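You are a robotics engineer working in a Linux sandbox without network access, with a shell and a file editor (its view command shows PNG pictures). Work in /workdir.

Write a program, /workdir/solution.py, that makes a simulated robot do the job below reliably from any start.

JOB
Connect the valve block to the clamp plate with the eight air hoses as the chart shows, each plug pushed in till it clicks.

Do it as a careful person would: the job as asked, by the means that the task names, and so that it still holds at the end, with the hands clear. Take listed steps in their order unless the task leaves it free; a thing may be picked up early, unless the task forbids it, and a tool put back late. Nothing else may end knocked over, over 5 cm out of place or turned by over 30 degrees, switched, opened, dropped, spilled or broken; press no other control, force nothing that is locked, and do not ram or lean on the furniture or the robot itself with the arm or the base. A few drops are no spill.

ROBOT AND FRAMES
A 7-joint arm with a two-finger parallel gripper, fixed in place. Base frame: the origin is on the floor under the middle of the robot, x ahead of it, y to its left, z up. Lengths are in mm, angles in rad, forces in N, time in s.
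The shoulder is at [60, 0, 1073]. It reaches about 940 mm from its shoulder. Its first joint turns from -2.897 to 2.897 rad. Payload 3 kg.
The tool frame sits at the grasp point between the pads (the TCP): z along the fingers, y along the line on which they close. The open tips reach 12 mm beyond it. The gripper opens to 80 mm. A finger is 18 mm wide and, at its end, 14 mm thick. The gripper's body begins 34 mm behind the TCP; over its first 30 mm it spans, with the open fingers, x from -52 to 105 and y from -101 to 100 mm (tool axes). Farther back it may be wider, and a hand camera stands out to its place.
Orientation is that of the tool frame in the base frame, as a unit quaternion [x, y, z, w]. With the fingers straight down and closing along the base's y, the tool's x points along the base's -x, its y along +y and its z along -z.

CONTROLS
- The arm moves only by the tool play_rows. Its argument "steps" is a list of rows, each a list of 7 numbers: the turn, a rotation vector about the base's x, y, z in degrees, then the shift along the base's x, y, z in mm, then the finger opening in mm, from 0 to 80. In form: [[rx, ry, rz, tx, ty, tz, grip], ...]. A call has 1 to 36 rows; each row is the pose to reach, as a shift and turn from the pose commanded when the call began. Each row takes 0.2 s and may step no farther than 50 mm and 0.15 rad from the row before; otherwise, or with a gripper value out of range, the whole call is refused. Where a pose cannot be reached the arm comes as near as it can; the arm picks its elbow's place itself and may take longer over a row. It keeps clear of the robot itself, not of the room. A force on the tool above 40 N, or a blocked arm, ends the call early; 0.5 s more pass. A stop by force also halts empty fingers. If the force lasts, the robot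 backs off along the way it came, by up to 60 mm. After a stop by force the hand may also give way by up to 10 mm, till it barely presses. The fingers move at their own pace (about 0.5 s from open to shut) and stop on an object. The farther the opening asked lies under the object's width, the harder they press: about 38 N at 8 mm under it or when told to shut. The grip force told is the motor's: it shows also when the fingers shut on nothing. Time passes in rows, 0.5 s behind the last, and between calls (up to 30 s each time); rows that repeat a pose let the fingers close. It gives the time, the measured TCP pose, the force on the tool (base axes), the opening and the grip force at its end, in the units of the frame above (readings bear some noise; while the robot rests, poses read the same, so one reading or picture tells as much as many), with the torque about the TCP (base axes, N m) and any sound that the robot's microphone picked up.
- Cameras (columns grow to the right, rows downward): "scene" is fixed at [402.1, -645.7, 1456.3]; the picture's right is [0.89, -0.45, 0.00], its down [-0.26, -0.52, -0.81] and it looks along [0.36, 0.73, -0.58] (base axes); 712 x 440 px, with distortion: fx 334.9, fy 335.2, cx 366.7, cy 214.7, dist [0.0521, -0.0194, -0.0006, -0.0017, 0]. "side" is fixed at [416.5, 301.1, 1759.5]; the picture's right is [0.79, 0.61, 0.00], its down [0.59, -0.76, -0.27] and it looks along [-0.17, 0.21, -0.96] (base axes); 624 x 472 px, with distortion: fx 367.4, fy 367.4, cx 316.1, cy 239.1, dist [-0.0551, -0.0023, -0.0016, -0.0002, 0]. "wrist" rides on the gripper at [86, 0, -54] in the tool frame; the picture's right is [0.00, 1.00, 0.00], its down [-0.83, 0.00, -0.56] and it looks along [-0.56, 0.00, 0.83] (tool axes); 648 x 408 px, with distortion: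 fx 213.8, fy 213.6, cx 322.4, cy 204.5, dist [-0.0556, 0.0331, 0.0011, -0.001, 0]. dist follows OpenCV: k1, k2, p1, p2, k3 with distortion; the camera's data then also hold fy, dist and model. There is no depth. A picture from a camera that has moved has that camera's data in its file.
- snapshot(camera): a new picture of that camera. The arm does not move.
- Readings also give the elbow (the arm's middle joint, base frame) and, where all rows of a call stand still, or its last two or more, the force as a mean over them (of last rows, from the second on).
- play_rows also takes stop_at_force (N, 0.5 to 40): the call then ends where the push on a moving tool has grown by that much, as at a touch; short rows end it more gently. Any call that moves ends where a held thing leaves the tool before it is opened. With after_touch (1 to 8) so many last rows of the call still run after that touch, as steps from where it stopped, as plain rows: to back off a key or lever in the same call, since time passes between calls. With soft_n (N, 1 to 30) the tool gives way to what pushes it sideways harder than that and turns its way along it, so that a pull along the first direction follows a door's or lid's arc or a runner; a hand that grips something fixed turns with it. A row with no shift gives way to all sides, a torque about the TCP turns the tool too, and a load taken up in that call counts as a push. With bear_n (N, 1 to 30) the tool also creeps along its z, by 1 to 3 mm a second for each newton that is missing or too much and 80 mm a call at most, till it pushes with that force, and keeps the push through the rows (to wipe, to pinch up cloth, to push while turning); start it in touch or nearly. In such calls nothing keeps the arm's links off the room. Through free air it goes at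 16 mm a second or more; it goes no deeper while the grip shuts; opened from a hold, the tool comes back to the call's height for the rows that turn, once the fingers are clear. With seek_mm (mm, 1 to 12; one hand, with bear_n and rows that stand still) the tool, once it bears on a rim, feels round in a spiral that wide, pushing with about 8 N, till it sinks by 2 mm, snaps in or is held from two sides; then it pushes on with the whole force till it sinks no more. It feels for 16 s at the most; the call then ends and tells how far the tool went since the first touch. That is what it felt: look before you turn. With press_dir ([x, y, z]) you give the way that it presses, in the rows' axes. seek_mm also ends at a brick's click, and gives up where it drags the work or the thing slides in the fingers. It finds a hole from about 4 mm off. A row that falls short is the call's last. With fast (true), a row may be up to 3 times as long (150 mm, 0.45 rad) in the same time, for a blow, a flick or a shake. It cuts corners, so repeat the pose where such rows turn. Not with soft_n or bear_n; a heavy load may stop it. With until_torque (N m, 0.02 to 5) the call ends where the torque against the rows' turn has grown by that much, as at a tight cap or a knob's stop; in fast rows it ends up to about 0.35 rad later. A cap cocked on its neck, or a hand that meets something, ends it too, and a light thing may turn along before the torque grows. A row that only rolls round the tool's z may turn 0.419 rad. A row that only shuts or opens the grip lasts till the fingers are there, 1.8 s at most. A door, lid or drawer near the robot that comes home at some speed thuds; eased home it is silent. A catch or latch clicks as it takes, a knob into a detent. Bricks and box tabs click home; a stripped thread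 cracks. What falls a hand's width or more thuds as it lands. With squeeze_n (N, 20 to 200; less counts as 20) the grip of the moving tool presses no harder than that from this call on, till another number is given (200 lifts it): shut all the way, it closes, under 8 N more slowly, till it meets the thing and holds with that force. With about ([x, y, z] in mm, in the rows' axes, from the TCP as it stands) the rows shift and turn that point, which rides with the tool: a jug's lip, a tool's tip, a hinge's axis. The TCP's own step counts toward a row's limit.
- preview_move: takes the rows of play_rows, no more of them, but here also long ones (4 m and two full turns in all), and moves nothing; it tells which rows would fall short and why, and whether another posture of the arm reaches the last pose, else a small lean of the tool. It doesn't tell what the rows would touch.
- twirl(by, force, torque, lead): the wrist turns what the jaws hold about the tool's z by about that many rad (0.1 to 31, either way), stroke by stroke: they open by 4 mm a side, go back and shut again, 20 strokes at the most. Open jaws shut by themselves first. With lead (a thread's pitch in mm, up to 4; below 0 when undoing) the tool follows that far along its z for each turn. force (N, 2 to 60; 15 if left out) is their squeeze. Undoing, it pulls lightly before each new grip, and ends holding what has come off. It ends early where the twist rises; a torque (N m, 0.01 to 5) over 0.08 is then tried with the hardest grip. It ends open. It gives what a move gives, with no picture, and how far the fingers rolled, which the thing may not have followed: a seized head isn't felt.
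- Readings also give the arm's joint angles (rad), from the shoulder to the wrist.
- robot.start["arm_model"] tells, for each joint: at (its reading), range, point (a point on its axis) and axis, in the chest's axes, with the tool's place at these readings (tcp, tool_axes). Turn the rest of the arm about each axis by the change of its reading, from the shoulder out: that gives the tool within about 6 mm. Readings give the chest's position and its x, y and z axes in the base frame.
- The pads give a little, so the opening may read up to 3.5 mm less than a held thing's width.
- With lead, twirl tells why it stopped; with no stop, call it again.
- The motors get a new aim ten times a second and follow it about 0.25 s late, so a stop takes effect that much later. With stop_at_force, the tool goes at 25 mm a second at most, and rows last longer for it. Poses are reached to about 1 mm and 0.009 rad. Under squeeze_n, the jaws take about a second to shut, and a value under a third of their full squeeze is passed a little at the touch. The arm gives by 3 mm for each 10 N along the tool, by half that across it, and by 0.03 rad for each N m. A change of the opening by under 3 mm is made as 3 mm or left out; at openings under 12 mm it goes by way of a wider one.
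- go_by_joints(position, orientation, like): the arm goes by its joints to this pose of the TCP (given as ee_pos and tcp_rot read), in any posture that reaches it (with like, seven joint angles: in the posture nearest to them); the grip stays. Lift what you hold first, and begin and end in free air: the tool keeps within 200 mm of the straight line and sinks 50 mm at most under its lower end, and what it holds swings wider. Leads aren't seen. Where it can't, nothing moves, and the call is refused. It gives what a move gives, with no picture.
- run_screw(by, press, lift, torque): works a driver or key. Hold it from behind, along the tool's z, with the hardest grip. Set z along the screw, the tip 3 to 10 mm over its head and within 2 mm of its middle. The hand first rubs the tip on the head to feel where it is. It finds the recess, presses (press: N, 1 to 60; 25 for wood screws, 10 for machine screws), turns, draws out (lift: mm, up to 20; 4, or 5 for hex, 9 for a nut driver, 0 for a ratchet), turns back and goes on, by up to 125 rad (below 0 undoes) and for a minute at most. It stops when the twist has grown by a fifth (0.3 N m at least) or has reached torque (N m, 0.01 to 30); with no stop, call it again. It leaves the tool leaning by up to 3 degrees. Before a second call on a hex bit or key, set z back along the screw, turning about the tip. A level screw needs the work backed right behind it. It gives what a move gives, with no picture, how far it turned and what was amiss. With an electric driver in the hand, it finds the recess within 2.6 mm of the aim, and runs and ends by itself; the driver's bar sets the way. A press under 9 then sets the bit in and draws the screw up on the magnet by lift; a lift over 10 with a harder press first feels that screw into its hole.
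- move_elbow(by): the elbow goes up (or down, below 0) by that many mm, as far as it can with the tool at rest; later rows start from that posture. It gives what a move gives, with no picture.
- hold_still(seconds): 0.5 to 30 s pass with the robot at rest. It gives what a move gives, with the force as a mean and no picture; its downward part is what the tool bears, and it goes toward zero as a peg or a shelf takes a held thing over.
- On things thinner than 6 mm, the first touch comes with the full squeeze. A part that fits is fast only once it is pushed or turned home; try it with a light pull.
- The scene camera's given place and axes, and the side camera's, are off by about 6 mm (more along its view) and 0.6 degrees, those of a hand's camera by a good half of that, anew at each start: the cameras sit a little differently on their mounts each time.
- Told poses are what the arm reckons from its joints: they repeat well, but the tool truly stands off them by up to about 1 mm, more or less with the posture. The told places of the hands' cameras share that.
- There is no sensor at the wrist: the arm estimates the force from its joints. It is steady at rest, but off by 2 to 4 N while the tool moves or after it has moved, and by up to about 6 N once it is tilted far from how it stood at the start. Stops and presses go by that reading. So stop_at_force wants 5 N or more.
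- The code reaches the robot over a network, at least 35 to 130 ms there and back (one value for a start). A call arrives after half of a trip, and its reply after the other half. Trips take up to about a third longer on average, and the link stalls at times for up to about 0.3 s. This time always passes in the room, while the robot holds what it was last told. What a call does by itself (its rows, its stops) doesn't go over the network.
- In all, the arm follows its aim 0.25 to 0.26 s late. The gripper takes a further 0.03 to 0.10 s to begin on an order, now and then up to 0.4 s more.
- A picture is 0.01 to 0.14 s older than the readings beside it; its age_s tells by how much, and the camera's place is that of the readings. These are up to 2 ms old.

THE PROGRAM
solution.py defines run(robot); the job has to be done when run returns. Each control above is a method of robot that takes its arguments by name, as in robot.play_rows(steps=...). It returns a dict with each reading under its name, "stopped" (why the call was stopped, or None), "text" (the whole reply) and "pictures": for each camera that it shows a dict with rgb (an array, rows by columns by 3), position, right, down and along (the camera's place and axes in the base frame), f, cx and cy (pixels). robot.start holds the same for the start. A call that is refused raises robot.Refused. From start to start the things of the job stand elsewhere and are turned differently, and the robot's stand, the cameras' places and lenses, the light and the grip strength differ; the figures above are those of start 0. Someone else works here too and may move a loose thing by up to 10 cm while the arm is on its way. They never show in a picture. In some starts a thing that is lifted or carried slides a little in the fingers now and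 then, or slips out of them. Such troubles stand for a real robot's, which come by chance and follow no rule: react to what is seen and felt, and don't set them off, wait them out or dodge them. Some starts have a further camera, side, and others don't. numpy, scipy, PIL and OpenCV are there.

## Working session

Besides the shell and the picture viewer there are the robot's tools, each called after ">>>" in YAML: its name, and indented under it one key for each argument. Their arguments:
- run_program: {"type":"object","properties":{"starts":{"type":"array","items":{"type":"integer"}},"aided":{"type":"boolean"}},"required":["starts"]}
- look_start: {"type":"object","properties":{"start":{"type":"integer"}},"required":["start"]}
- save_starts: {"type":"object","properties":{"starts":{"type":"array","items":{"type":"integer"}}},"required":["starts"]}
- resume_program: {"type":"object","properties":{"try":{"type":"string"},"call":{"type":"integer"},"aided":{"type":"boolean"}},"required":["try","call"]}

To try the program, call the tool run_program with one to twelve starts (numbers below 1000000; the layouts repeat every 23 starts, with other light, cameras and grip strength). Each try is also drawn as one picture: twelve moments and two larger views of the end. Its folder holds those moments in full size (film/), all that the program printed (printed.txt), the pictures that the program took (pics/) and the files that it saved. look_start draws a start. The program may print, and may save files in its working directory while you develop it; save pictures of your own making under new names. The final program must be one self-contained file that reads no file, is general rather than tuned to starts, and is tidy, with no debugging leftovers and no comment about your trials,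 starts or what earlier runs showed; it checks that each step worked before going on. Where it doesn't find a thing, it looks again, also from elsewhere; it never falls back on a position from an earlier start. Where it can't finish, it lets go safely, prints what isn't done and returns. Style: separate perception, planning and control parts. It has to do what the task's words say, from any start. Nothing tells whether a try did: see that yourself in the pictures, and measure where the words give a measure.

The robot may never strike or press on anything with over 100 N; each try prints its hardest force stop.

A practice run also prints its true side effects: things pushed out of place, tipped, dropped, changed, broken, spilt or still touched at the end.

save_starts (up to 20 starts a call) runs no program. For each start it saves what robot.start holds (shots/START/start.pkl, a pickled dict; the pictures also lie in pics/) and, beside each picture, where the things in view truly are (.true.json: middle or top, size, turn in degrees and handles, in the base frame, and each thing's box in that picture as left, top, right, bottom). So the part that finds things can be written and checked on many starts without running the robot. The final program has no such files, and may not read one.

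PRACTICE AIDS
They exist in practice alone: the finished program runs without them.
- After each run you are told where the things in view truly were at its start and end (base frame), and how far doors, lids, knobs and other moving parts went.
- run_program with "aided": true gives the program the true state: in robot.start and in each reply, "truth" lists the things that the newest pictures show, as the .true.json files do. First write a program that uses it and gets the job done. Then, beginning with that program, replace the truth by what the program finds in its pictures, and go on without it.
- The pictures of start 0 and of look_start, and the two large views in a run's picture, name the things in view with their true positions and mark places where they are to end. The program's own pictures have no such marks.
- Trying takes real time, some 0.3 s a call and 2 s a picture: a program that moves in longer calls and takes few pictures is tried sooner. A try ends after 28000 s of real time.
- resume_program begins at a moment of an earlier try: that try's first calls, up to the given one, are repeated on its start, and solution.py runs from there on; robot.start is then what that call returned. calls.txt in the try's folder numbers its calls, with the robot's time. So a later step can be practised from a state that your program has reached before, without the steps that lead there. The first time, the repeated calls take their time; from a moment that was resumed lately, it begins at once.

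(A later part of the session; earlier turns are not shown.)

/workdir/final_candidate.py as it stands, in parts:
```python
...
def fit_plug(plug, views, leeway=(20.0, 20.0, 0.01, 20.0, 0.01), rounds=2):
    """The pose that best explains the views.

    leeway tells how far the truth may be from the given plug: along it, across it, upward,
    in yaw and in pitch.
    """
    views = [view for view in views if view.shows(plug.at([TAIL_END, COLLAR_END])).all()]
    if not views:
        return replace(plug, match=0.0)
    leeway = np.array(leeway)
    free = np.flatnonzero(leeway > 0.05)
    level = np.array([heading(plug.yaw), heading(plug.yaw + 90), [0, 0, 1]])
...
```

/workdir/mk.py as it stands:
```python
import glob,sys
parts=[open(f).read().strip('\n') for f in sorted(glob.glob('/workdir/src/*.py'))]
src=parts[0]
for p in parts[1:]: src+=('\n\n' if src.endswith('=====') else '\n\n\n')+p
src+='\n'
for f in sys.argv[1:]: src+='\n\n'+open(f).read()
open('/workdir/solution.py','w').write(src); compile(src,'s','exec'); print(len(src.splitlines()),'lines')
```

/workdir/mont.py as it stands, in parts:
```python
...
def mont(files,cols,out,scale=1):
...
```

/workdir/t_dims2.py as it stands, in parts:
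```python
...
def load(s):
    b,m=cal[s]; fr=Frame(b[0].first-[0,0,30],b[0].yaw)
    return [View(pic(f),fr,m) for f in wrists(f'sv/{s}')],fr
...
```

```bash
cd /workdir; sed -i 's/leeway tells how far the truth may be from the given plug/leeway tells how far the real plug may be from the given one/' src/40_plugs.py; python3 mk.py; cp solution.py final_candidate.py; md5sum solution.py; ls runs/032_start484 | grep -v "map_\|state_"; sed -n '30,36p' runs/032_start484/calls.txt | cut -c1-250; python3 -c "print([(s,s%23) for s in [604,606,612,613,614,615,617,619,620,605,618,616]])"
```

```text
1883 lines
10b9fba6172c98fe2d5232489e636985  solution.py
cal.pkl
calls.txt
film
film.png
log.txt
pics
printed.txt
solution.py
30 58.2 s play_rows
31 59.8 s play_rows
32 61.9 s play_rows
33 62.9 s play_rows
34 80.1 s play_rows
35 81.5 s play_rows
36 82.5 s play_rows
[(604, 6), (606, 8), (612, 14), (613, 15), (614, 16), (615, 17), (617, 19), (619, 21), (620, 22), (605, 7), (618, 20), (616, 18)]
```

>>> run_program:
  starts: [604,606,612,613,614,615,617,619,620,605,618,616]

```text
start 604: the program ran to its end; ended at 904 s after 458 calls; force stops 0; side effects: none; picture: runs/033_start604/film.png
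truly, at the start (base frame, mm): blue air hose middle [353.0, 364.0, 744.0]; blue hose plug middle [94.0, 371.0, 747.0], turned -92.0 degrees; blue hose plug middle [613.0, 358.0, 747.0], turned -93.0 degrees; yellow air hose middle [380.0, 406.0, 744.0]; yellow hose plug middle [120.0, 406.0, 747.0], turned -92.0 degrees; yellow hose plug middle [640.0, 406.0, 747.0], turned -91.0 degrees; blue air hose middle [380.0, 434.0, 744.0]; blue hose plug middle [120.0, 434.0, 747.0], turned -90.0 degrees; blue hose plug middle [640.0, 434.0, 747.0], turned -91.0 degrees; yellow air hose middle [380.0, 462.0, 744.0]; yellow hose plug middle [120.0, 462.0, 747.0], turned -92.0 degrees; yellow hose plug middle [640.0, 462.0, 747.0], turned -91.0 degrees; blue air hose middle [380.0, 490.0, 744.0]; blue hose plug middle [120.0, 490.0, 747.0], turned -90.0 degrees; blue hose plug middle [640.0, 490.0, 747.0], turned -91.0 degrees; yellow air hose middle [380.0, 518.0, 744.0]
truly, at the end (base frame, mm): blue air hose middle [432.0, 505.0, 759.0]; blue hose plug middle [305.0, 630.0, 770.0], turned 3.0 degrees; blue hose plug middle [557.0, 630.0, 770.0], turned 7.0 degrees; yellow air hose middle [465.0, 506.0, 757.0]; yellow hose plug middle [339.0, 630.0, 770.0], turned -8.0 degrees; yellow hose plug middle [591.0, 630.0, 770.0], turned -124.0 degrees; blue air hose middle [294.0, 505.0, 757.0]; blue hose plug middle [169.0, 630.0, 770.0], turned 3.0 degrees; blue hose plug middle [421.0, 630.0, 770.0], turned -4.0 degrees; yellow air hose middle [328.0, 506.0, 754.0]; yellow hose plug middle [203.0, 630.0, 770.0], turned 29.0 degrees; yellow hose plug middle [455.0, 630.0, 770.0], turned -1.0 degrees; blue air hose middle [430.0, 539.0, 758.0]; blue hose plug middle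 [237.0, 630.0, 770.0], turned 16.0 degrees; blue hose plug middle [624.0, 630.0, 770.0], turned -164.0 degrees; yellow air hose middle [464.0, 541.0, 756.0]
All eight hoses are connected.

start 606: the program ran to its end; ended at 1276 s after 587 calls; force stops 0; side effects: none; picture: runs/033_start606/film.png
truly, at the start (base frame, mm): blue air hose middle [332.0, 326.0, 744.0]; blue hose plug middle [150.0, 511.0, 747.0], turned -136.0 degrees; blue hose plug middle [514.0, 141.0, 747.0], turned -137.0 degrees; yellow air hose middle [379.0, 337.0, 744.0]; yellow hose plug middle [195.0, 520.0, 747.0], turned -137.0 degrees; yellow hose plug middle [563.0, 153.0, 747.0], turned -136.0 degrees; blue air hose middle [399.0, 356.0, 744.0]; blue hose plug middle [215.0, 540.0, 747.0], turned -135.0 degrees; blue hose plug middle [583.0, 172.0, 747.0], turned -136.0 degrees; yellow air hose middle [497.0, 319.0, 744.0]; yellow hose plug middle [300.0, 486.0, 747.0], turned 78.0 degrees; yellow hose plug middle [706.0, 164.0, 747.0], turned -150.0 degrees; blue air hose middle [441.0, 399.0, 745.0]; blue hose plug middle [255.0, 580.0, 747.0], turned -142.0 degrees; blue hose plug middle [624.0, 213.0, 748.0], turned -47.0 degrees; yellow air hose middle [458.0, 420.0, 744.0]
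truly, at the end (base frame, mm): blue air hose middle [486.0, 369.0, 759.0]; blue hose plug middle [484.0, 547.0, 771.0], turned -49.0 degrees; blue hose plug middle [662.0, 370.0, 770.0], turned -42.0 degrees; yellow air hose middle [510.0, 346.0, 757.0]; yellow hose plug middle [509.0, 524.0, 770.0], turned -45.0 degrees; yellow hose plug middle [686.0, 345.0, 770.0], turned -60.0 degrees; blue air hose middle [510.0, 395.0, 758.0]; blue hose plug middle [437.0, 596.0, 770.0], turned -42.0 degrees; blue hose plug middle [710.0, 322.0, 770.0], turned 160.0 degrees; yellow air hose middle [413.0, 442.0, 757.0]; yellow hose plug middle [412.0, 620.0, 770.0], turned -44.0 degrees; yellow hose plug middle [590.0, 441.0, 770.0], turned -45.0 degrees; blue air hose middle [389.0, 467.0, 757.0]; blue hose plug middle [388.0, 644.0, 770.0], turned -100.0 degrees; blue hose plug middle [566.0, 465.0, 770.0], turned 126.0 degrees; yellow air hose middle [535.0, 371.0, 756.0]
All eight hoses are connected.

start 612: the program ran to its end; ended at 940 s after 465 calls; force stops 0; side effects: none; picture: runs/033_start612/film.png
truly, at the start (base frame, mm): blue air hose middle [367.0, 155.0, 744.0]; blue hose plug middle [182.0, 337.0, 747.0], turned -135.0 degrees; blue hose plug middle [553.0, -27.0, 747.0], turned -136.0 degrees; yellow air hose middle [414.0, 160.0, 744.0]; yellow hose plug middle [231.0, 344.0, 747.0], turned -137.0 degrees; yellow hose plug middle [598.0, -24.0, 747.0], turned -136.0 degrees; blue air hose middle [434.0, 179.0, 744.0]; blue hose plug middle [250.0, 363.0, 747.0], turned -135.0 degrees; blue hose plug middle [618.0, -4.0, 747.0], turned -136.0 degrees; yellow air hose middle [454.0, 199.0, 744.0]; yellow hose plug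 middle [270.0, 383.0, 747.0], turned -137.0 degrees; yellow hose plug middle [638.0, 15.0, 747.0], turned -136.0 degrees; blue air hose middle [474.0, 219.0, 744.0]; blue hose plug middle [290.0, 403.0, 747.0], turned -135.0 degrees; blue hose plug middle [658.0, 35.0, 747.0], turned -136.0 degrees; yellow air hose middle [494.0, 239.0, 744.0]
truly, at the end (base frame, mm): blue air hose middle [522.0, 193.0, 758.0]; blue hose plug middle [519.0, 371.0, 769.0], turned 28.0 degrees; blue hose plug middle [698.0, 193.0, 770.0], turned 163.0 degrees; yellow air hose middle [545.0, 170.0, 756.0]; yellow hose plug middle [544.0, 347.0, 770.0], turned -39.0 degrees; yellow hose plug middle [722.0, 169.0, 770.0], turned -130.0 degrees; blue air hose middle [424.0, 291.0, 757.0]; blue hose plug middle [424.0, 467.0, 770.0], turned -34.0 degrees; blue hose plug middle [602.0, 289.0, 770.0], turned -50.0 degrees; yellow air hose middle [449.0, 267.0, 754.0]; yellow hose plug middle [448.0, 443.0, 770.0], turned -34.0 degrees; yellow hose plug middle [626.0, 265.0, 770.0], turned -52.0 degrees; blue air hose middle [545.0, 218.0, 757.0]; blue hose plug middle [472.0, 419.0, 770.0], turned -7.0 degrees; blue hose plug middle [746.0, 145.0, 770.0], turned 145.0 degrees; yellow air hose middle [571.0, 195.0, 755.0]
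All eight hoses are connected.

start 613: the program ran to its end; ended at 830 s after 428 calls; force stops 0; side effects: none; picture: runs/033_start613/film.png
truly, at the start (base frame, mm): blue air hose middle [260.0, 369.0, 744.0]; blue hose plug middle [0.0, 362.0, 747.0], turned -88.0 degrees; blue hose plug middle [520.0, 375.0, 747.0], turned -89.0 degrees; yellow air hose middle [280.0, 406.0, 744.0]; yellow hose plug middle [20.0, 406.0, 747.0], turned -92.0 degrees; yellow hose plug middle [540.0, 406.0, 747.0], turned -92.0 degrees; blue air hose middle [368.0, 486.0, 746.0]; blue hose plug middle [115.0, 429.0, 747.0], turned -73.0 degrees; blue hose plug middle [625.0, 527.0, 747.0], turned 96.0 degrees; yellow air hose middle [276.0, 469.0, 746.0]; yellow hose plug middle [17.0, 473.0, 747.0], turned 93.0 degrees; yellow hose plug middle [535.0, 443.0, 747.0], turned -98.0 degrees; blue air hose middle [280.0, 494.0, 744.0]; blue hose plug middle [21.0, 489.0, 747.0], turned -96.0 degrees; blue hose plug middle [539.0, 477.0, 747.0], turned -112.0 degrees; yellow air hose middle [270.0, 519.0, 744.0]
truly, at the end (base frame, mm): blue air hose middle [332.0, 505.0, 761.0]; blue hose plug middle [205.0, 630.0, 770.0], turned 4.0 degrees; blue hose plug middle [457.0, 630.0, 770.0], turned -24.0 degrees; yellow air hose middle [364.0, 506.0, 758.0]; yellow hose plug middle [239.0, 630.0, 770.0], turned 0.0 degrees; yellow hose plug middle [491.0, 630.0, 770.0], turned -17.0 degrees; blue air hose middle [211.0, 520.0, 759.0]; blue hose plug middle [69.0, 629.0, 770.0], turned 98.0 degrees; blue hose plug middle [322.0, 630.0, 770.0], turned 2.0 degrees; yellow air hose middle [203.0, 513.0, 759.0]; yellow hose plug middle [103.0, 630.0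, 770.0], turned 179.0 degrees; yellow hose plug middle [355.0, 630.0, 770.0], turned 180.0 degrees; blue air hose middle [326.0, 545.0, 756.0]; blue hose plug middle [137.0, 630.0, 770.0], turned 24.0 degrees; blue hose plug middle [524.0, 629.0, 769.0], turned -126.0 degrees; yellow air hose middle [359.0, 540.0, 756.0]
All eight hoses are connected.

start 614: the program ran to its end; ended at 866 s after 455 calls; force stops 0; side effects: none; picture: runs/033_start614/film.png
truly, at the start (base frame, mm): blue air hose middle [284.0, 366.0, 744.0]; blue hose plug middle [24.0, 355.0, 747.0], turned -88.0 degrees; blue hose plug middle [544.0, 376.0, 747.0], turned -89.0 degrees; yellow air hose middle [280.0, 406.0, 744.0]; yellow hose plug middle [20.0, 406.0, 747.0], turned -92.0 degrees; yellow hose plug middle [540.0, 406.0, 747.0], turned -91.0 degrees; blue air hose middle [280.0, 434.0, 744.0]; blue hose plug middle [20.0, 434.0, 747.0], turned -90.0 degrees; blue hose plug middle [540.0, 434.0, 747.0], turned -91.0 degrees; yellow air hose middle [280.0, 462.0, 744.0]; yellow hose plug middle [20.0, 462.0, 747.0], turned -92.0 degrees; yellow hose plug middle [540.0, 462.0, 747.0], turned -91.0 degrees; blue air hose middle [280.0, 490.0, 744.0]; blue hose plug middle [20.0, 490.0, 747.0], turned -90.0 degrees; blue hose plug middle [540.0, 490.0, 747.0], turned -91.0 degrees; yellow air hose middle [280.0, 518.0, 744.0]
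truly, at the end (base frame, mm): blue air hose middle [332.0, 505.0, 759.0]; blue hose plug middle [205.0, 630.0, 770.0], turned -33.0 degrees; blue hose plug middle [457.0, 630.0, 770.0], turned -9.0 degrees; yellow air hose middle [365.0, 506.0, 757.0]; yellow hose plug middle [239.0, 630.0, 770.0], turned 0.0 degrees; yellow hose plug middle [491.0, 630.0, 770.0], turned -7.0 degrees; blue air hose middle [195.0, 505.0, 757.0]; blue hose plug middle [69.0, 630.0, 770.0], turned 97.0 degrees; blue hose plug middle [321.0, 629.0, 770.0], turned -98.0 degrees; yellow air hose middle [228.0, 506.0, 754.0]; yellow hose plug middle [103.0, 630.0, 770.0], turned 10.0 degrees; yellow hose plug middle [355.0, 630.0, 769.0], turned -8.0 degrees; blue air hose middle [330.0, 540.0, 758.0]; blue hose plug middle [137.0, 630.0, 770.0], turned 13.0 degrees; blue hose plug middle [524.0, 630.0, 770.0], turned -25.0 degrees; yellow air hose middle [365.0, 541.0, 756.0]
All eight hoses are connected.

start 615: the program ran to its end; ended at 907 s after 474 calls; force stops 0; side effects: none; picture: runs/033_start615/film.png
truly, at the start (base frame, mm): blue air hose middle [284.0, 369.0, 744.0]; blue hose plug middle [24.0, 366.0, 747.0], turned -89.0 degrees; blue hose plug middle [544.0, 372.0, 747.0], turned -90.0 degrees; yellow air hose middle [415.0, 435.0, 746.0]; yellow hose plug middle [158.0, 392.0, 747.0], turned -89.0 degrees; yellow hose plug middle [670.0, 484.0, 747.0], turned -82.0 degrees; blue air hose middle [312.0, 432.0, 744.0]; blue hose plug middle [52.0, 433.0, 747.0], turned -87.0 degrees; blue hose plug middle [571.0, 425.0, 747.0], turned -96.0 degrees; yellow air hose middle [323.0, 460.0, 745.0]; yellow hose plug middle [64.0,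 461.0, 747.0], turned -110.0 degrees; yellow hose plug middle [582.0, 442.0, 748.0], turned -7.0 degrees; blue air hose middle [330.0, 490.0, 744.0]; blue hose plug middle [70.0, 490.0, 747.0], turned -90.0 degrees; blue hose plug middle [590.0, 490.0, 747.0], turned -91.0 degrees; yellow air hose middle [330.0, 518.0, 744.0]
truly, at the end (base frame, mm): blue air hose middle [381.0, 505.0, 760.0]; blue hose plug middle [255.0, 630.0, 769.0], turned 15.0 degrees; blue hose plug middle [507.0, 630.0, 770.0], turned -19.0 degrees; yellow air hose middle [416.0, 506.0, 756.0]; yellow hose plug middle [289.0, 630.0, 770.0], turned 1.0 degrees; yellow hose plug middle [541.0, 630.0, 770.0], turned -74.0 degrees; blue air hose middle [245.0, 505.0, 758.0]; blue hose plug middle [119.0, 630.0, 770.0], turned 111.0 degrees; blue hose plug middle [371.0, 630.0, 770.0], turned -1.0 degrees; yellow air hose middle [280.0, 506.0, 754.0]; yellow hose plug middle [153.0, 630.0, 770.0], turned 46.0 degrees; yellow hose plug middle [405.0, 630.0, 770.0], turned -153.0 degrees; blue air hose middle [382.0, 539.0, 757.0]; blue hose plug middle [188.0, 629.0, 770.0], turned 130.0 degrees; blue hose plug middle [574.0, 630.0, 770.0], turned -32.0 degrees; yellow air hose middle [416.0, 541.0, 755.0]
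All eight hoses are connected.

start 617: the program ran to its end; ended at 1011 s after 514 calls; force stops 0; side effects: none; picture: runs/033_start617/film.png
truly, at the start (base frame, mm): blue air hose middle [296.0, 319.0, 744.0]; blue hose plug middle [36.0, 313.0, 747.0], turned -89.0 degrees; blue hose plug middle [556.0, 326.0, 747.0], turned -90.0 degrees; yellow air hose middle [280.0, 356.0, 744.0]; yellow hose plug middle [20.0, 356.0, 747.0], turned -92.0 degrees; yellow hose plug middle [540.0, 356.0, 747.0], turned -91.0 degrees; blue air hose middle [388.0, 477.0, 747.0]; blue hose plug middle [141.0, 420.0, 747.0], turned 113.0 degrees; blue hose plug middle [642.0, 456.0, 748.0], turned -100.0 degrees; yellow air hose middle [251.0, 405.0, 744.0]; yellow hose plug middle [-9.0, 408.0, 747.0], turned -114.0 degrees; yellow hose plug middle [511.0, 402.0, 747.0], turned -101.0 degrees; blue air hose middle [280.0, 440.0, 744.0]; blue hose plug middle [20.0, 440.0, 747.0], turned -99.0 degrees; blue hose plug middle [540.0, 440.0, 747.0], turned -112.0 degrees; yellow air hose middle [280.0, 468.0, 744.0]
truly, at the end (base frame, mm): blue air hose middle [333.0, 455.0, 760.0]; blue hose plug middle [205.0, 580.0, 770.0], turned 6.0 degrees; blue hose plug middle [457.0, 580.0, 770.0], turned -34.0 degrees; yellow air hose middle [365.0, 455.0, 757.0]; yellow hose plug middle [239.0, 580.0, 770.0], turned 2.0 degrees; yellow hose plug middle [491.0, 579.0, 770.0], turned -61.0 degrees; blue air hose middle [330.0, 491.0, 754.0]; blue hose plug middle [137.0, 580.0, 770.0], turned 137.0 degrees; blue hose plug middle [524.0, 579.0, 770.0], turned -176.0 degrees; yellow air hose middle [227.0, 455.0, 758.0]; yellow hose plug middle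 [103.0, 580.0, 770.0], turned 56.0 degrees; yellow hose plug middle [355.0, 580.0, 770.0], turned 0.0 degrees; blue air hose middle [196.0, 455.0, 757.0]; blue hose plug middle [69.0, 580.0, 770.0], turned -14.0 degrees; blue hose plug middle [321.0, 579.0, 770.0], turned -6.0 degrees; yellow air hose middle [365.0, 490.0, 758.0]
All eight hoses are connected.

start 619: the program ran to its end; ended at 1002 s after 474 calls; force stops 0; side effects: none; picture: runs/033_start619/film.png
truly, at the start (base frame, mm): blue air hose middle [278.0, 415.0, 744.0]; blue hose plug middle [18.0, 414.0, 747.0], turned -90.0 degrees; blue hose plug middle [538.0, 417.0, 747.0], turned -91.0 degrees; yellow air hose middle [285.0, 454.0, 744.0]; yellow hose plug middle [25.0, 453.0, 747.0], turned -93.0 degrees; yellow hose plug middle [545.0, 454.0, 747.0], turned -92.0 degrees; blue air hose middle [280.0, 484.0, 744.0]; blue hose plug middle [20.0, 484.0, 747.0], turned -90.0 degrees; blue hose plug middle [540.0, 484.0, 747.0], turned -91.0 degrees; yellow air hose middle [280.0, 512.0, 744.0]; yellow hose plug middle [20.0, 512.0, 747.0], turned -92.0 degrees; yellow hose plug middle [540.0, 512.0, 747.0], turned -91.0 degrees; blue air hose middle [280.0, 540.0, 744.0]; blue hose plug middle [20.0, 540.0, 747.0], turned -90.0 degrees; blue hose plug middle [540.0, 540.0, 747.0], turned -91.0 degrees; yellow air hose middle [280.0, 568.0, 744.0]
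truly, at the end (base frame, mm): blue air hose middle [330.0, 555.0, 760.0]; blue hose plug middle [205.0, 680.0, 770.0], turned -57.0 degrees; blue hose plug middle [457.0, 680.0, 770.0], turned 2.0 degrees; yellow air hose middle [366.0, 556.0, 757.0]; yellow hose plug middle [239.0, 680.0, 770.0], turned 10.0 degrees; yellow hose plug middle [491.0, 680.0, 770.0], turned -26.0 degrees; blue air hose middle [194.0, 555.0, 757.0]; blue hose plug middle [69.0, 680.0, 770.0], turned 14.0 degrees; blue hose plug middle [321.0, 680.0, 770.0], turned -4.0 degrees; yellow air hose middle [228.0, 556.0, 755.0]; yellow hose plug middle [103.0, 680.0, 770.0], turned 172.0 degrees; yellow hose plug middle [355.0, 680.0, 770.0], turned 2.0 degrees; blue air hose middle [332.0, 589.0, 758.0]; blue hose plug middle [138.0, 680.0, 770.0], turned 19.0 degrees; blue hose plug middle [525.0, 680.0, 770.0], turned -3.0 degrees; yellow air hose middle [366.0, 591.0, 756.0]
All eight hoses are connected.

start 620: the program ran to its end; ended at 888 s after 449 calls; force stops 0; side effects: none; picture: runs/033_start620/film.png
truly, at the start (base frame, mm): blue air hose middle [333.0, 368.0, 744.0]; blue hose plug middle [74.0, 373.0, 747.0], turned -91.0 degrees; blue hose plug middle [593.0, 363.0, 747.0], turned -92.0 degrees; yellow air hose middle [406.0, 436.0, 744.0]; yellow hose plug middle [150.0, 395.0, 747.0], turned 142.0 degrees; yellow hose plug middle [662.0, 480.0, 747.0], turned -83.0 degrees; blue air hose middle [400.0, 445.0, 746.0]; blue hose plug middle [141.0, 442.0, 747.0], turned -83.0 degrees; blue hose plug middle [660.0, 436.0, 747.0], turned 90.0 degrees; yellow air hose middle [324.0, 460.0, 745.0]; yellow hose plug middle [64.0, 461.0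, 747.0], turned 100.0 degrees; yellow hose plug middle [583.0, 449.0, 748.0], turned -7.0 degrees; blue air hose middle [330.0, 490.0, 744.0]; blue hose plug middle [70.0, 490.0, 747.0], turned -90.0 degrees; blue hose plug middle [590.0, 490.0, 747.0], turned -91.0 degrees; yellow air hose middle [330.0, 518.0, 744.0]
truly, at the end (base frame, mm): blue air hose middle [383.0, 505.0, 759.0]; blue hose plug middle [255.0, 630.0, 770.0], turned 1.0 degrees; blue hose plug middle [507.0, 630.0, 770.0], turned -19.0 degrees; yellow air hose middle [415.0, 506.0, 756.0]; yellow hose plug middle [289.0, 630.0, 770.0], turned 37.0 degrees; yellow hose plug middle [541.0, 630.0, 770.0], turned -163.0 degrees; blue air hose middle [244.0, 506.0, 758.0]; blue hose plug middle [119.0, 630.0, 770.0], turned 177.0 degrees; blue hose plug middle [371.0, 630.0, 770.0], turned 144.0 degrees; yellow air hose middle [280.0, 505.0, 755.0]; yellow hose plug middle [153.0, 629.0, 769.0], turned 0.0 degrees; yellow hose plug middle [405.0, 630.0, 769.0], turned 0.0 degrees; blue air hose middle [380.0, 539.0, 756.0]; blue hose plug middle [188.0, 629.0, 770.0], turned 59.0 degrees; blue hose plug middle [574.0, 630.0, 770.0], turned -152.0 degrees; yellow air hose middle [414.0, 540.0, 756.0]
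All eight hoses are connected.

start 605: the program ran to its end; ended at 915 s after 440 calls; force stops 0; side effects: none; picture: runs/033_start605/film.png
truly, at the start (base frame, mm): blue air hose middle [453.0, 131.0, 744.0]; blue hose plug middle [269.0, 315.0, 747.0], turned -145.0 degrees; blue hose plug middle [635.0, -54.0, 747.0], turned 131.0 degrees; yellow air hose middle [485.0, 160.0, 744.0]; yellow hose plug middle [301.0, 344.0, 747.0], turned -137.0 degrees; yellow hose plug middle [669.0, -24.0, 747.0], turned -137.0 degrees; blue air hose middle [561.0, 149.0, 746.0]; blue hose plug middle [359.0, 312.0, 747.0], turned 51.0 degrees; blue hose plug middle [773.0, -1.0, 747.0], turned -120.0 degrees; yellow air hose middle [528.0, 201.0, 744.0]; yellow hose plug middle [342.0, 380.0, 747.0], turned -139.0 degrees; yellow hose plug middle [688.0, -4.0, 747.0], turned -155.0 degrees; blue air hose middle [521.0, 210.0, 748.0]; blue hose plug middle [355.0, 398.0, 747.0], turned 51.0 degrees; blue hose plug middle [583.0, -27.0, 748.0], turned 179.0 degrees; yellow air hose middle [679.0, 265.0, 746.0]
truly, at the end (base frame, mm): blue air hose middle [592.0, 192.0, 759.0]; blue hose plug middle [590.0, 371.0, 770.0], turned 24.0 degrees; blue hose plug middle [768.0, 193.0, 770.0], turned 147.0 degrees; yellow air hose middle [615.0, 170.0, 757.0]; yellow hose plug middle [615.0, 347.0, 770.0], turned -43.0 degrees; yellow hose plug middle [792.0, 168.0, 770.0], turned -43.0 degrees; blue air hose middle [498.0, 288.0, 756.0]; blue hose plug middle [494.0, 467.0, 770.0], turned 67.0 degrees; blue hose plug middle [672.0, 289.0, 769.0], turned -57.0 degrees; yellow air hose middle [514.0, 272.0, 755.0]; yellow hose plug middle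 [518.0, 442.0, 770.0], turned 104.0 degrees; yellow hose plug middle [696.0, 265.0, 770.0], turned -96.0 degrees; blue air hose middle [615.0, 217.0, 757.0]; blue hose plug middle [543.0, 418.0, 770.0], turned -43.0 degrees; blue hose plug middle [816.0, 145.0, 770.0], turned -48.0 degrees; yellow air hose middle [640.0, 201.0, 753.0]
All eight hoses are connected.

start 618: the program ran to its end; ended at 885 s after 458 calls; force stops 0; side effects: none; picture: runs/033_start618/film.png
truly, at the start (base frame, mm): blue air hose middle [280.0, 378.0, 744.0]; blue hose plug middle [20.0, 378.0, 747.0], turned -90.0 degrees; blue hose plug middle [540.0, 378.0, 747.0], turned -91.0 degrees; yellow air hose middle [348.0, 402.0, 744.0]; yellow hose plug middle [88.0, 399.0, 747.0], turned -92.0 degrees; yellow hose plug middle [608.0, 405.0, 747.0], turned -91.0 degrees; blue air hose middle [268.0, 430.0, 744.0]; blue hose plug middle [8.0, 433.0, 747.0], turned -91.0 degrees; blue hose plug middle [528.0, 428.0, 747.0], turned -92.0 degrees; yellow air hose middle [280.0, 462.0, 744.0]; yellow hose plug middle [20.0, 462.0, 747.0], turned -92.0 degrees; yellow hose plug middle [540.0, 462.0, 747.0], turned -91.0 degrees; blue air hose middle [280.0, 490.0, 744.0]; blue hose plug middle [20.0, 490.0, 747.0], turned -90.0 degrees; blue hose plug middle [540.0, 490.0, 747.0], turned -91.0 degrees; yellow air hose middle [280.0, 518.0, 744.0]
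truly, at the end (base frame, mm): blue air hose middle [333.0, 505.0, 759.0]; blue hose plug middle [205.0, 630.0, 770.0], turned -2.0 degrees; blue hose plug middle [457.0, 630.0, 770.0], turned -31.0 degrees; yellow air hose middle [365.0, 506.0, 757.0]; yellow hose plug middle [239.0, 630.0, 770.0], turned 1.0 degrees; yellow hose plug middle [491.0, 630.0, 770.0], turned -10.0 degrees; blue air hose middle [194.0, 505.0, 757.0]; blue hose plug middle [69.0, 630.0, 770.0], turned 41.0 degrees; blue hose plug middle [321.0, 629.0, 770.0], turned -5.0 degrees; yellow air hose middle [228.0, 506.0, 755.0]; yellow hose plug middle [103.0, 629.0, 770.0], turned 34.0 degrees; yellow hose plug middle [355.0, 630.0, 770.0], turned 1.0 degrees; blue air hose middle [331.0, 540.0, 758.0]; blue hose plug middle [138.0, 630.0, 770.0], turned 10.0 degrees; blue hose plug middle [525.0, 630.0, 770.0], turned -115.0 degrees; yellow air hose middle [365.0, 541.0, 755.0]
All eight hoses are connected.

start 616: the program ran to its end; ended at 1307 s after 621 calls; force stops 0; side effects: none; picture: runs/033_start616/film.png
truly, at the start (base frame, mm): blue air hose middle [201.0, 412.0, 744.0]; blue hose plug middle [-59.0, 415.0, 747.0], turned -91.0 degrees; blue hose plug middle [461.0, 408.0, 747.0], turned -92.0 degrees; yellow air hose middle [180.0, 456.0, 744.0]; yellow hose plug middle [-80.0, 456.0, 747.0], turned -92.0 degrees; yellow hose plug middle [440.0, 456.0, 747.0], turned -91.0 degrees; blue air hose middle [180.0, 484.0, 744.0]; blue hose plug middle [-80.0, 484.0, 747.0], turned -90.0 degrees; blue hose plug middle [440.0, 484.0, 747.0], turned -91.0 degrees; yellow air hose middle [244.0, 631.0, 744.0]; yellow hose plug middle [-15.0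, 641.0, 747.0], turned -109.0 degrees; yellow hose plug middle [504.0, 613.0, 747.0], turned -107.0 degrees; blue air hose middle [180.0, 540.0, 744.0]; blue hose plug middle [-80.0, 540.0, 747.0], turned -90.0 degrees; blue hose plug middle [440.0, 540.0, 747.0], turned -91.0 degrees; yellow air hose middle [245.0, 569.0, 744.0]
truly, at the end (base frame, mm): blue air hose middle [232.0, 555.0, 761.0]; blue hose plug middle [105.0, 680.0, 770.0], turned 2.0 degrees; blue hose plug middle [357.0, 680.0, 770.0], turned -58.0 degrees; yellow air hose middle [264.0, 555.0, 757.0]; yellow hose plug middle [139.0, 679.0, 770.0], turned -6.0 degrees; yellow hose plug middle [391.0, 680.0, 770.0], turned -77.0 degrees; blue air hose middle [95.0, 555.0, 755.0]; blue hose plug middle [-31.0, 679.0, 770.0], turned 3.0 degrees; blue hose plug middle [221.0, 680.0, 769.0], turned -5.0 degrees; yellow air hose middle [126.0, 593.0, 754.0]; yellow hose plug middle [-64.0, 680.0, 770.0], turned 21.0 degrees; yellow hose plug middle [322.0, 680.0, 770.0], turned -137.0 degrees; blue air hose middle [228.0, 590.0, 757.0]; blue hose plug middle [37.0, 680.0, 770.0], turned 34.0 degrees; blue hose plug middle [424.0, 680.0, 770.0], turned -4.0 degrees; yellow air hose middle [261.0, 588.0, 754.0]
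All eight hoses are connected.
```

```bash
cd /workdir && md5sum solution.py final_candidate.py && ls runs | grep 033 && ls runs/033_start604 && ls runs/033_start604/pics | tail -5 && cat mont.py
```

```text
10b9fba6172c98fe2d5232489e636985  solution.py
10b9fba6172c98fe2d5232489e636985  final_candidate.py
033_start604
033_start605
033_start606
033_start612
033_start613
033_start614
033_start615
033_start616
033_start617
033_start618
033_start619
033_start620
calls.txt
film
film.png
pics
printed.txt
solution.py
500_wrist.png
502_wrist.json
502_wrist.png
504_wrist.json
504_wrist.png
import cv2,sys,numpy as np
def mont(files,cols,out,scale=1):
    ims=[cv2.imread(f) if isinstance(f,str) else f for f in files]
    h=max(i.shape[0] for i in ims);w=max(i.shape[1] for i in ims)
    rows=(len(ims)+cols-1)//cols
    M=np.zeros((rows*h,cols*w,3),np.uint8)
    for k,i in enumerate(ims):
        M[k//cols*h:k//cols*h+i.shape[0],k%cols*w:k%cols*w+i.shape[1]]=i
    if scale!=1: M=cv2.resize(M,None,fx=scale,fy=scale,interpolation=cv2.INTER_CUBIC if scale>1 else cv2.INTER_AREA)
    cv2.imwrite(out,M)
if __name__=='__main__':
    mont(sys.argv[4:],int(sys.argv[2]),sys.argv[1],float(sys.argv[3]))
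```

```bash
cd /workdir && for d in runs/033_start*; do echo $d; cat $d/printed.txt | tail -5; ls $d/film | tr '\n' ' '; echo; ls $d/pics/*wrist.png | tail -4 | tr '\n' ' '; echo; done
```

```text
runs/033_start604
All eight hoses are connected.
00_0s.png 01_25s.png 02_67s.png 03_116s.png 04_151s.png 05_204s.png 06_256s.png 07_336s.png 08_422s.png 09_587s.png 10_739s.png 11_904s.png 
runs/033_start604/pics/498_wrist.png runs/033_start604/pics/500_wrist.png runs/033_start604/pics/502_wrist.png runs/033_start604/pics/504_wrist.png 
runs/033_start605
All eight hoses are connected.
00_0s.png 01_40s.png 02_78s.png 03_122s.png 04_162s.png 05_223s.png 06_284s.png 07_358s.png 08_453s.png 09_602s.png 10_751s.png 11_915s.png 
runs/033_start605/pics/478_wrist.png runs/033_start605/pics/480_wrist.png runs/033_start605/pics/482_wrist.png runs/033_start605/pics/484_wrist.png 
runs/033_start606
All eight hoses are connected.
00_0s.png 01_41s.png 02_87s.png 03_146s.png 04_218s.png 05_301s.png 06_375s.png 07_533s.png 08_741s.png 09_933s.png 10_1093s.png 11_1276s.png 
runs/033_start606/pics/635_wrist.png runs/033_start606/pics/637_wrist.png runs/033_start606/pics/639_wrist.png runs/033_start606/pics/641_wrist.png 
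runs/033_start612
All eight hoses are connected.
00_0s.png 01_37s.png 02_76s.png 03_114s.png 04_152s.png 05_213s.png 06_299s.png 07_373s.png 08_467s.png 09_578s.png 10_759s.png 11_940s.png 
runs/033_start612/pics/504_wrist.png runs/033_start612/pics/506_wrist.png runs/033_start612/pics/508_wrist.png runs/033_start612/pics/510_wrist.png 
runs/033_start613
All eight hoses are connected.
00_0s.png 01_26s.png 02_78s.png 03_105s.png 04_140s.png 05_186s.png 06_274s.png 07_340s.png 08_431s.png 09_532s.png 10_732s.png 11_830s.png 
runs/033_start613/pics/469_wrist.png runs/033_start613/pics/471_wrist.png runs/033_start613/pics/473_wrist.png runs/033_start613/pics/475_wrist.png 
runs/033_start614
All eight hoses are connected.
00_0s.png 01_26s.png 02_54s.png 03_105s.png 04_141s.png 05_189s.png 06_256s.png 07_325s.png 08_408s.png 09_568s.png 10_702s.png 11_866s.png 
runs/033_start614/pics/495_wrist.png runs/033_start614/pics/497_wrist.png runs/033_start614/pics/499_wrist.png runs/033_start614/pics/501_wrist.png 
runs/033_start615
All eight hoses are connected.
00_0s.png 01_26s.png 02_55s.png 03_116s.png 04_145s.png 05_201s.png 06_263s.png 07_335s.png 08_425s.png 09_591s.png 10_731s.png 11_907s.png 
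runs/033_start615/pics/514_wrist.png runs/033_start615/pics/516_wrist.png runs/033_start615/pics/518_wrist.png runs/033_start615/pics/520_wrist.png 
runs/033_start616
All eight hoses are connected.
00_0s.png 01_44s.png 02_79s.png 03_145s.png 04_228s.png 05_286s.png 06_415s.png 07_527s.png 08_725s.png 09_1010s.png 10_1121s.png 11_1307s.png 
runs/033_start616/pics/666_wrist.png runs/033_start616/pics/668_wrist.png runs/033_start616/pics/670_wrist.png runs/033_start616/pics/672_wrist.png 
runs/033_start617
All eight hoses are connected.
00_0s.png 01_26s.png 02_69s.png 03_116s.png 04_160s.png 05_252s.png 06_319s.png 07_456s.png 08_564s.png 09_696s.png 10_951s.png 11_1011s.png 
runs/033_start617/pics/556_wrist.png runs/033_start617/pics/558_wrist.png runs/033_start617/pics/560_wrist.png runs/033_start617/pics/562_wrist.png 
runs/033_start618
All eight hoses are connected.
00_0s.png 01_27s.png 02_82s.png 03_107s.png 04_148s.png 05_208s.png 06_270s.png 07_383s.png 08_475s.png 09_586s.png 10_802s.png 11_885s.png 
runs/033_start618/pics/500_wrist.png runs/033_start618/pics/502_wrist.png runs/033_start618/pics/504_wrist.png runs/033_start618/pics/506_wrist.png 
runs/033_start619
All eight hoses are connected.
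00_0s.png 01_26s.png 02_78s.png 03_118s.png 04_158s.png 05_228s.png 06_293s.png 07_423s.png 08_545s.png 09_677s.png 10_952s.png 11_1002s.png 
runs/033_start619/pics/515_wrist.png runs/033_start619/pics/517_wrist.png runs/033_start619/pics/519_wrist.png runs/033_start619/pics/521_wrist.png 
runs/033_start620
All eight hoses are connected.
00_0s.png 01_26s.png 02_70s.png 03_102s.png 04_140s.png 05_189s.png 06_279s.png 07_345s.png 08_446s.png 09_561s.png 10_777s.png 11_888s.png 
runs/033_start620/pics/490_wrist.png runs/033_start620/pics/492_wrist.png runs/033_start620/pics/494_wrist.png runs/033_start620/pics/496_wrist.png 
```

View /workdir/runs/033_start606/film.png

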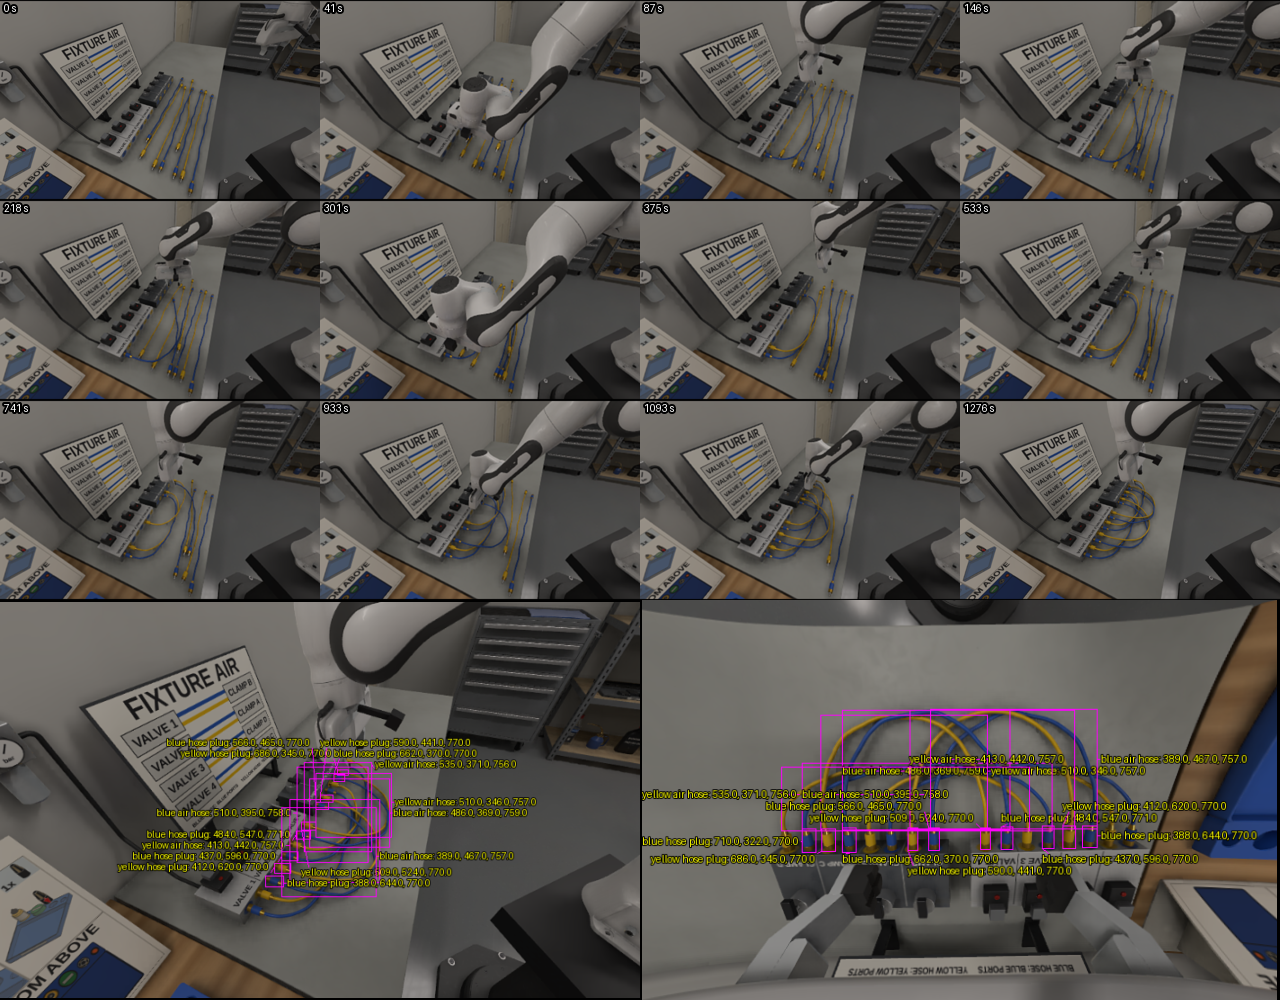

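```bash
cd /workdir && cat pv.py | head -40; for d in runs/033_start*; do python3 - "$d" <<'E'
import sys,glob,json,numpy as np
d=sys.argv[1]
fs=sorted(glob.glob(d+'/pics/*wrist.json'))[-7:]
print(d,[(f.split('/')[-1][:3],int(json.load(open(f))['position'][2])) for f in fs])
E
done
```

```text
# pv.py dir cols scale [crop x0 y0 x1 y1] -- pics
import sys,glob,os,cv2
from mont import mont
d='runs/'+sys.argv[1]; F=sorted(glob.glob(f'{d}/pics/*wrist.png'),key=lambda f:int(os.path.basename(f).split('_')[0]))
a=sys.argv[4:]; c=(0,0,999,999)
if a[0]=='crop': c=tuple(map(int,a[1:5])); a=a[5:]
mont([cv2.imread(F[int(k)])[c[1]:c[3],c[0]:c[2]] for k in a],int(sys.argv[2]),'v/m.png',float(sys.argv[3]))
runs/033_start604 [('476', 911), ('478', 869), ('484', 867), ('498', 902), ('500', 903), ('502', 902), ('504', 893)]
runs/033_start605 [('457', 911), ('459', 871), ('465', 868), ('478', 903), ('480', 904), ('482', 904), ('484', 904)]
runs/033_start606 [('615', 913), ('617', 872), ('622', 869), ('635', 905), ('637', 905), ('639', 905), ('641', 905)]
runs/033_start612 [('482', 911), ('485', 871), ('490', 867), ('504', 904), ('506', 904), ('508', 904), ('510', 905)]
runs/033_start613 [('448', 913), ('450', 871), ('455', 868), ('469', 906), ('471', 905), ('473', 904), ('475', 904)]
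runs/033_start614 [('472', 910), ('474', 869), ('480', 865), ('495', 903), ('497', 902), ('499', 902), ('501', 902)]
runs/033_start615 [('492', 910), ('495', 870), ('500', 866), ('514', 904), ('516', 904), ('518', 904), ('520', 904)]
runs/033_start616 [('645', 912), ('647', 872), ('652', 869), ('666', 904), ('668', 904), ('670', 904), ('672', 904)]
runs/033_start617 [('534', 911), ('536', 870), ('541', 867), ('556', 904), ('558', 904), ('560', 904), ('562', 904)]
runs/033_start618 [('478', 911), ('480', 870), ('486', 866), ('500', 903), ('502', 904), ('504', 903), ('506', 904)]
runs/033_start619 [('492', 911), ('494', 871), ('499', 867), ('515', 904), ('517', 904), ('519', 904), ('521', 904)]
runs/033_start620 [('470', 912), ('472', 871), ('478', 868), ('490', 905), ('492', 905), ('494', 905), ('496', 905)]
```

```bash
cd /workdir && python3 - <<'E'
import glob,cv2
from mont import mont
ds=sorted(glob.glob('runs/033_start*'))
for part in range(3):
    ims=[]
    for d in ds[part*4:part*4+4]:
        F=sorted(glob.glob(d+'/pics/*wrist.png'))[-4:]
        for f in (F[0],F[1],F[2],F[3]):
            im=cv2.imread(f)
            h,w=im.shape[:2]
            im=cv2.resize(im,(648,408))
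            im=im[40:330,100:548].copy()
            cv2.putText(im,d[-3:],(5,18),0,.6,(255,255,255),2)
            ims.append(im)
    mont(ims,4,f'v/end{part}.png',1)
ims=[]
for d in ds:
    im=cv2.imread(d+'/film.png')
    h,w=im.shape[:2]
    print(d,h,w)
E
```

```text
runs/033_start604 1000 1280
runs/033_start605 1000 1280
runs/033_start606 1000 1280
runs/033_start612 1000 1280
runs/033_start613 1000 1280
runs/033_start614 1000 1280
runs/033_start615 1000 1280
runs/033_start616 1000 1280
runs/033_start617 1000 1280
runs/033_start618 1000 1280
runs/033_start619 1000 1280
runs/033_start620 1000 1280
```

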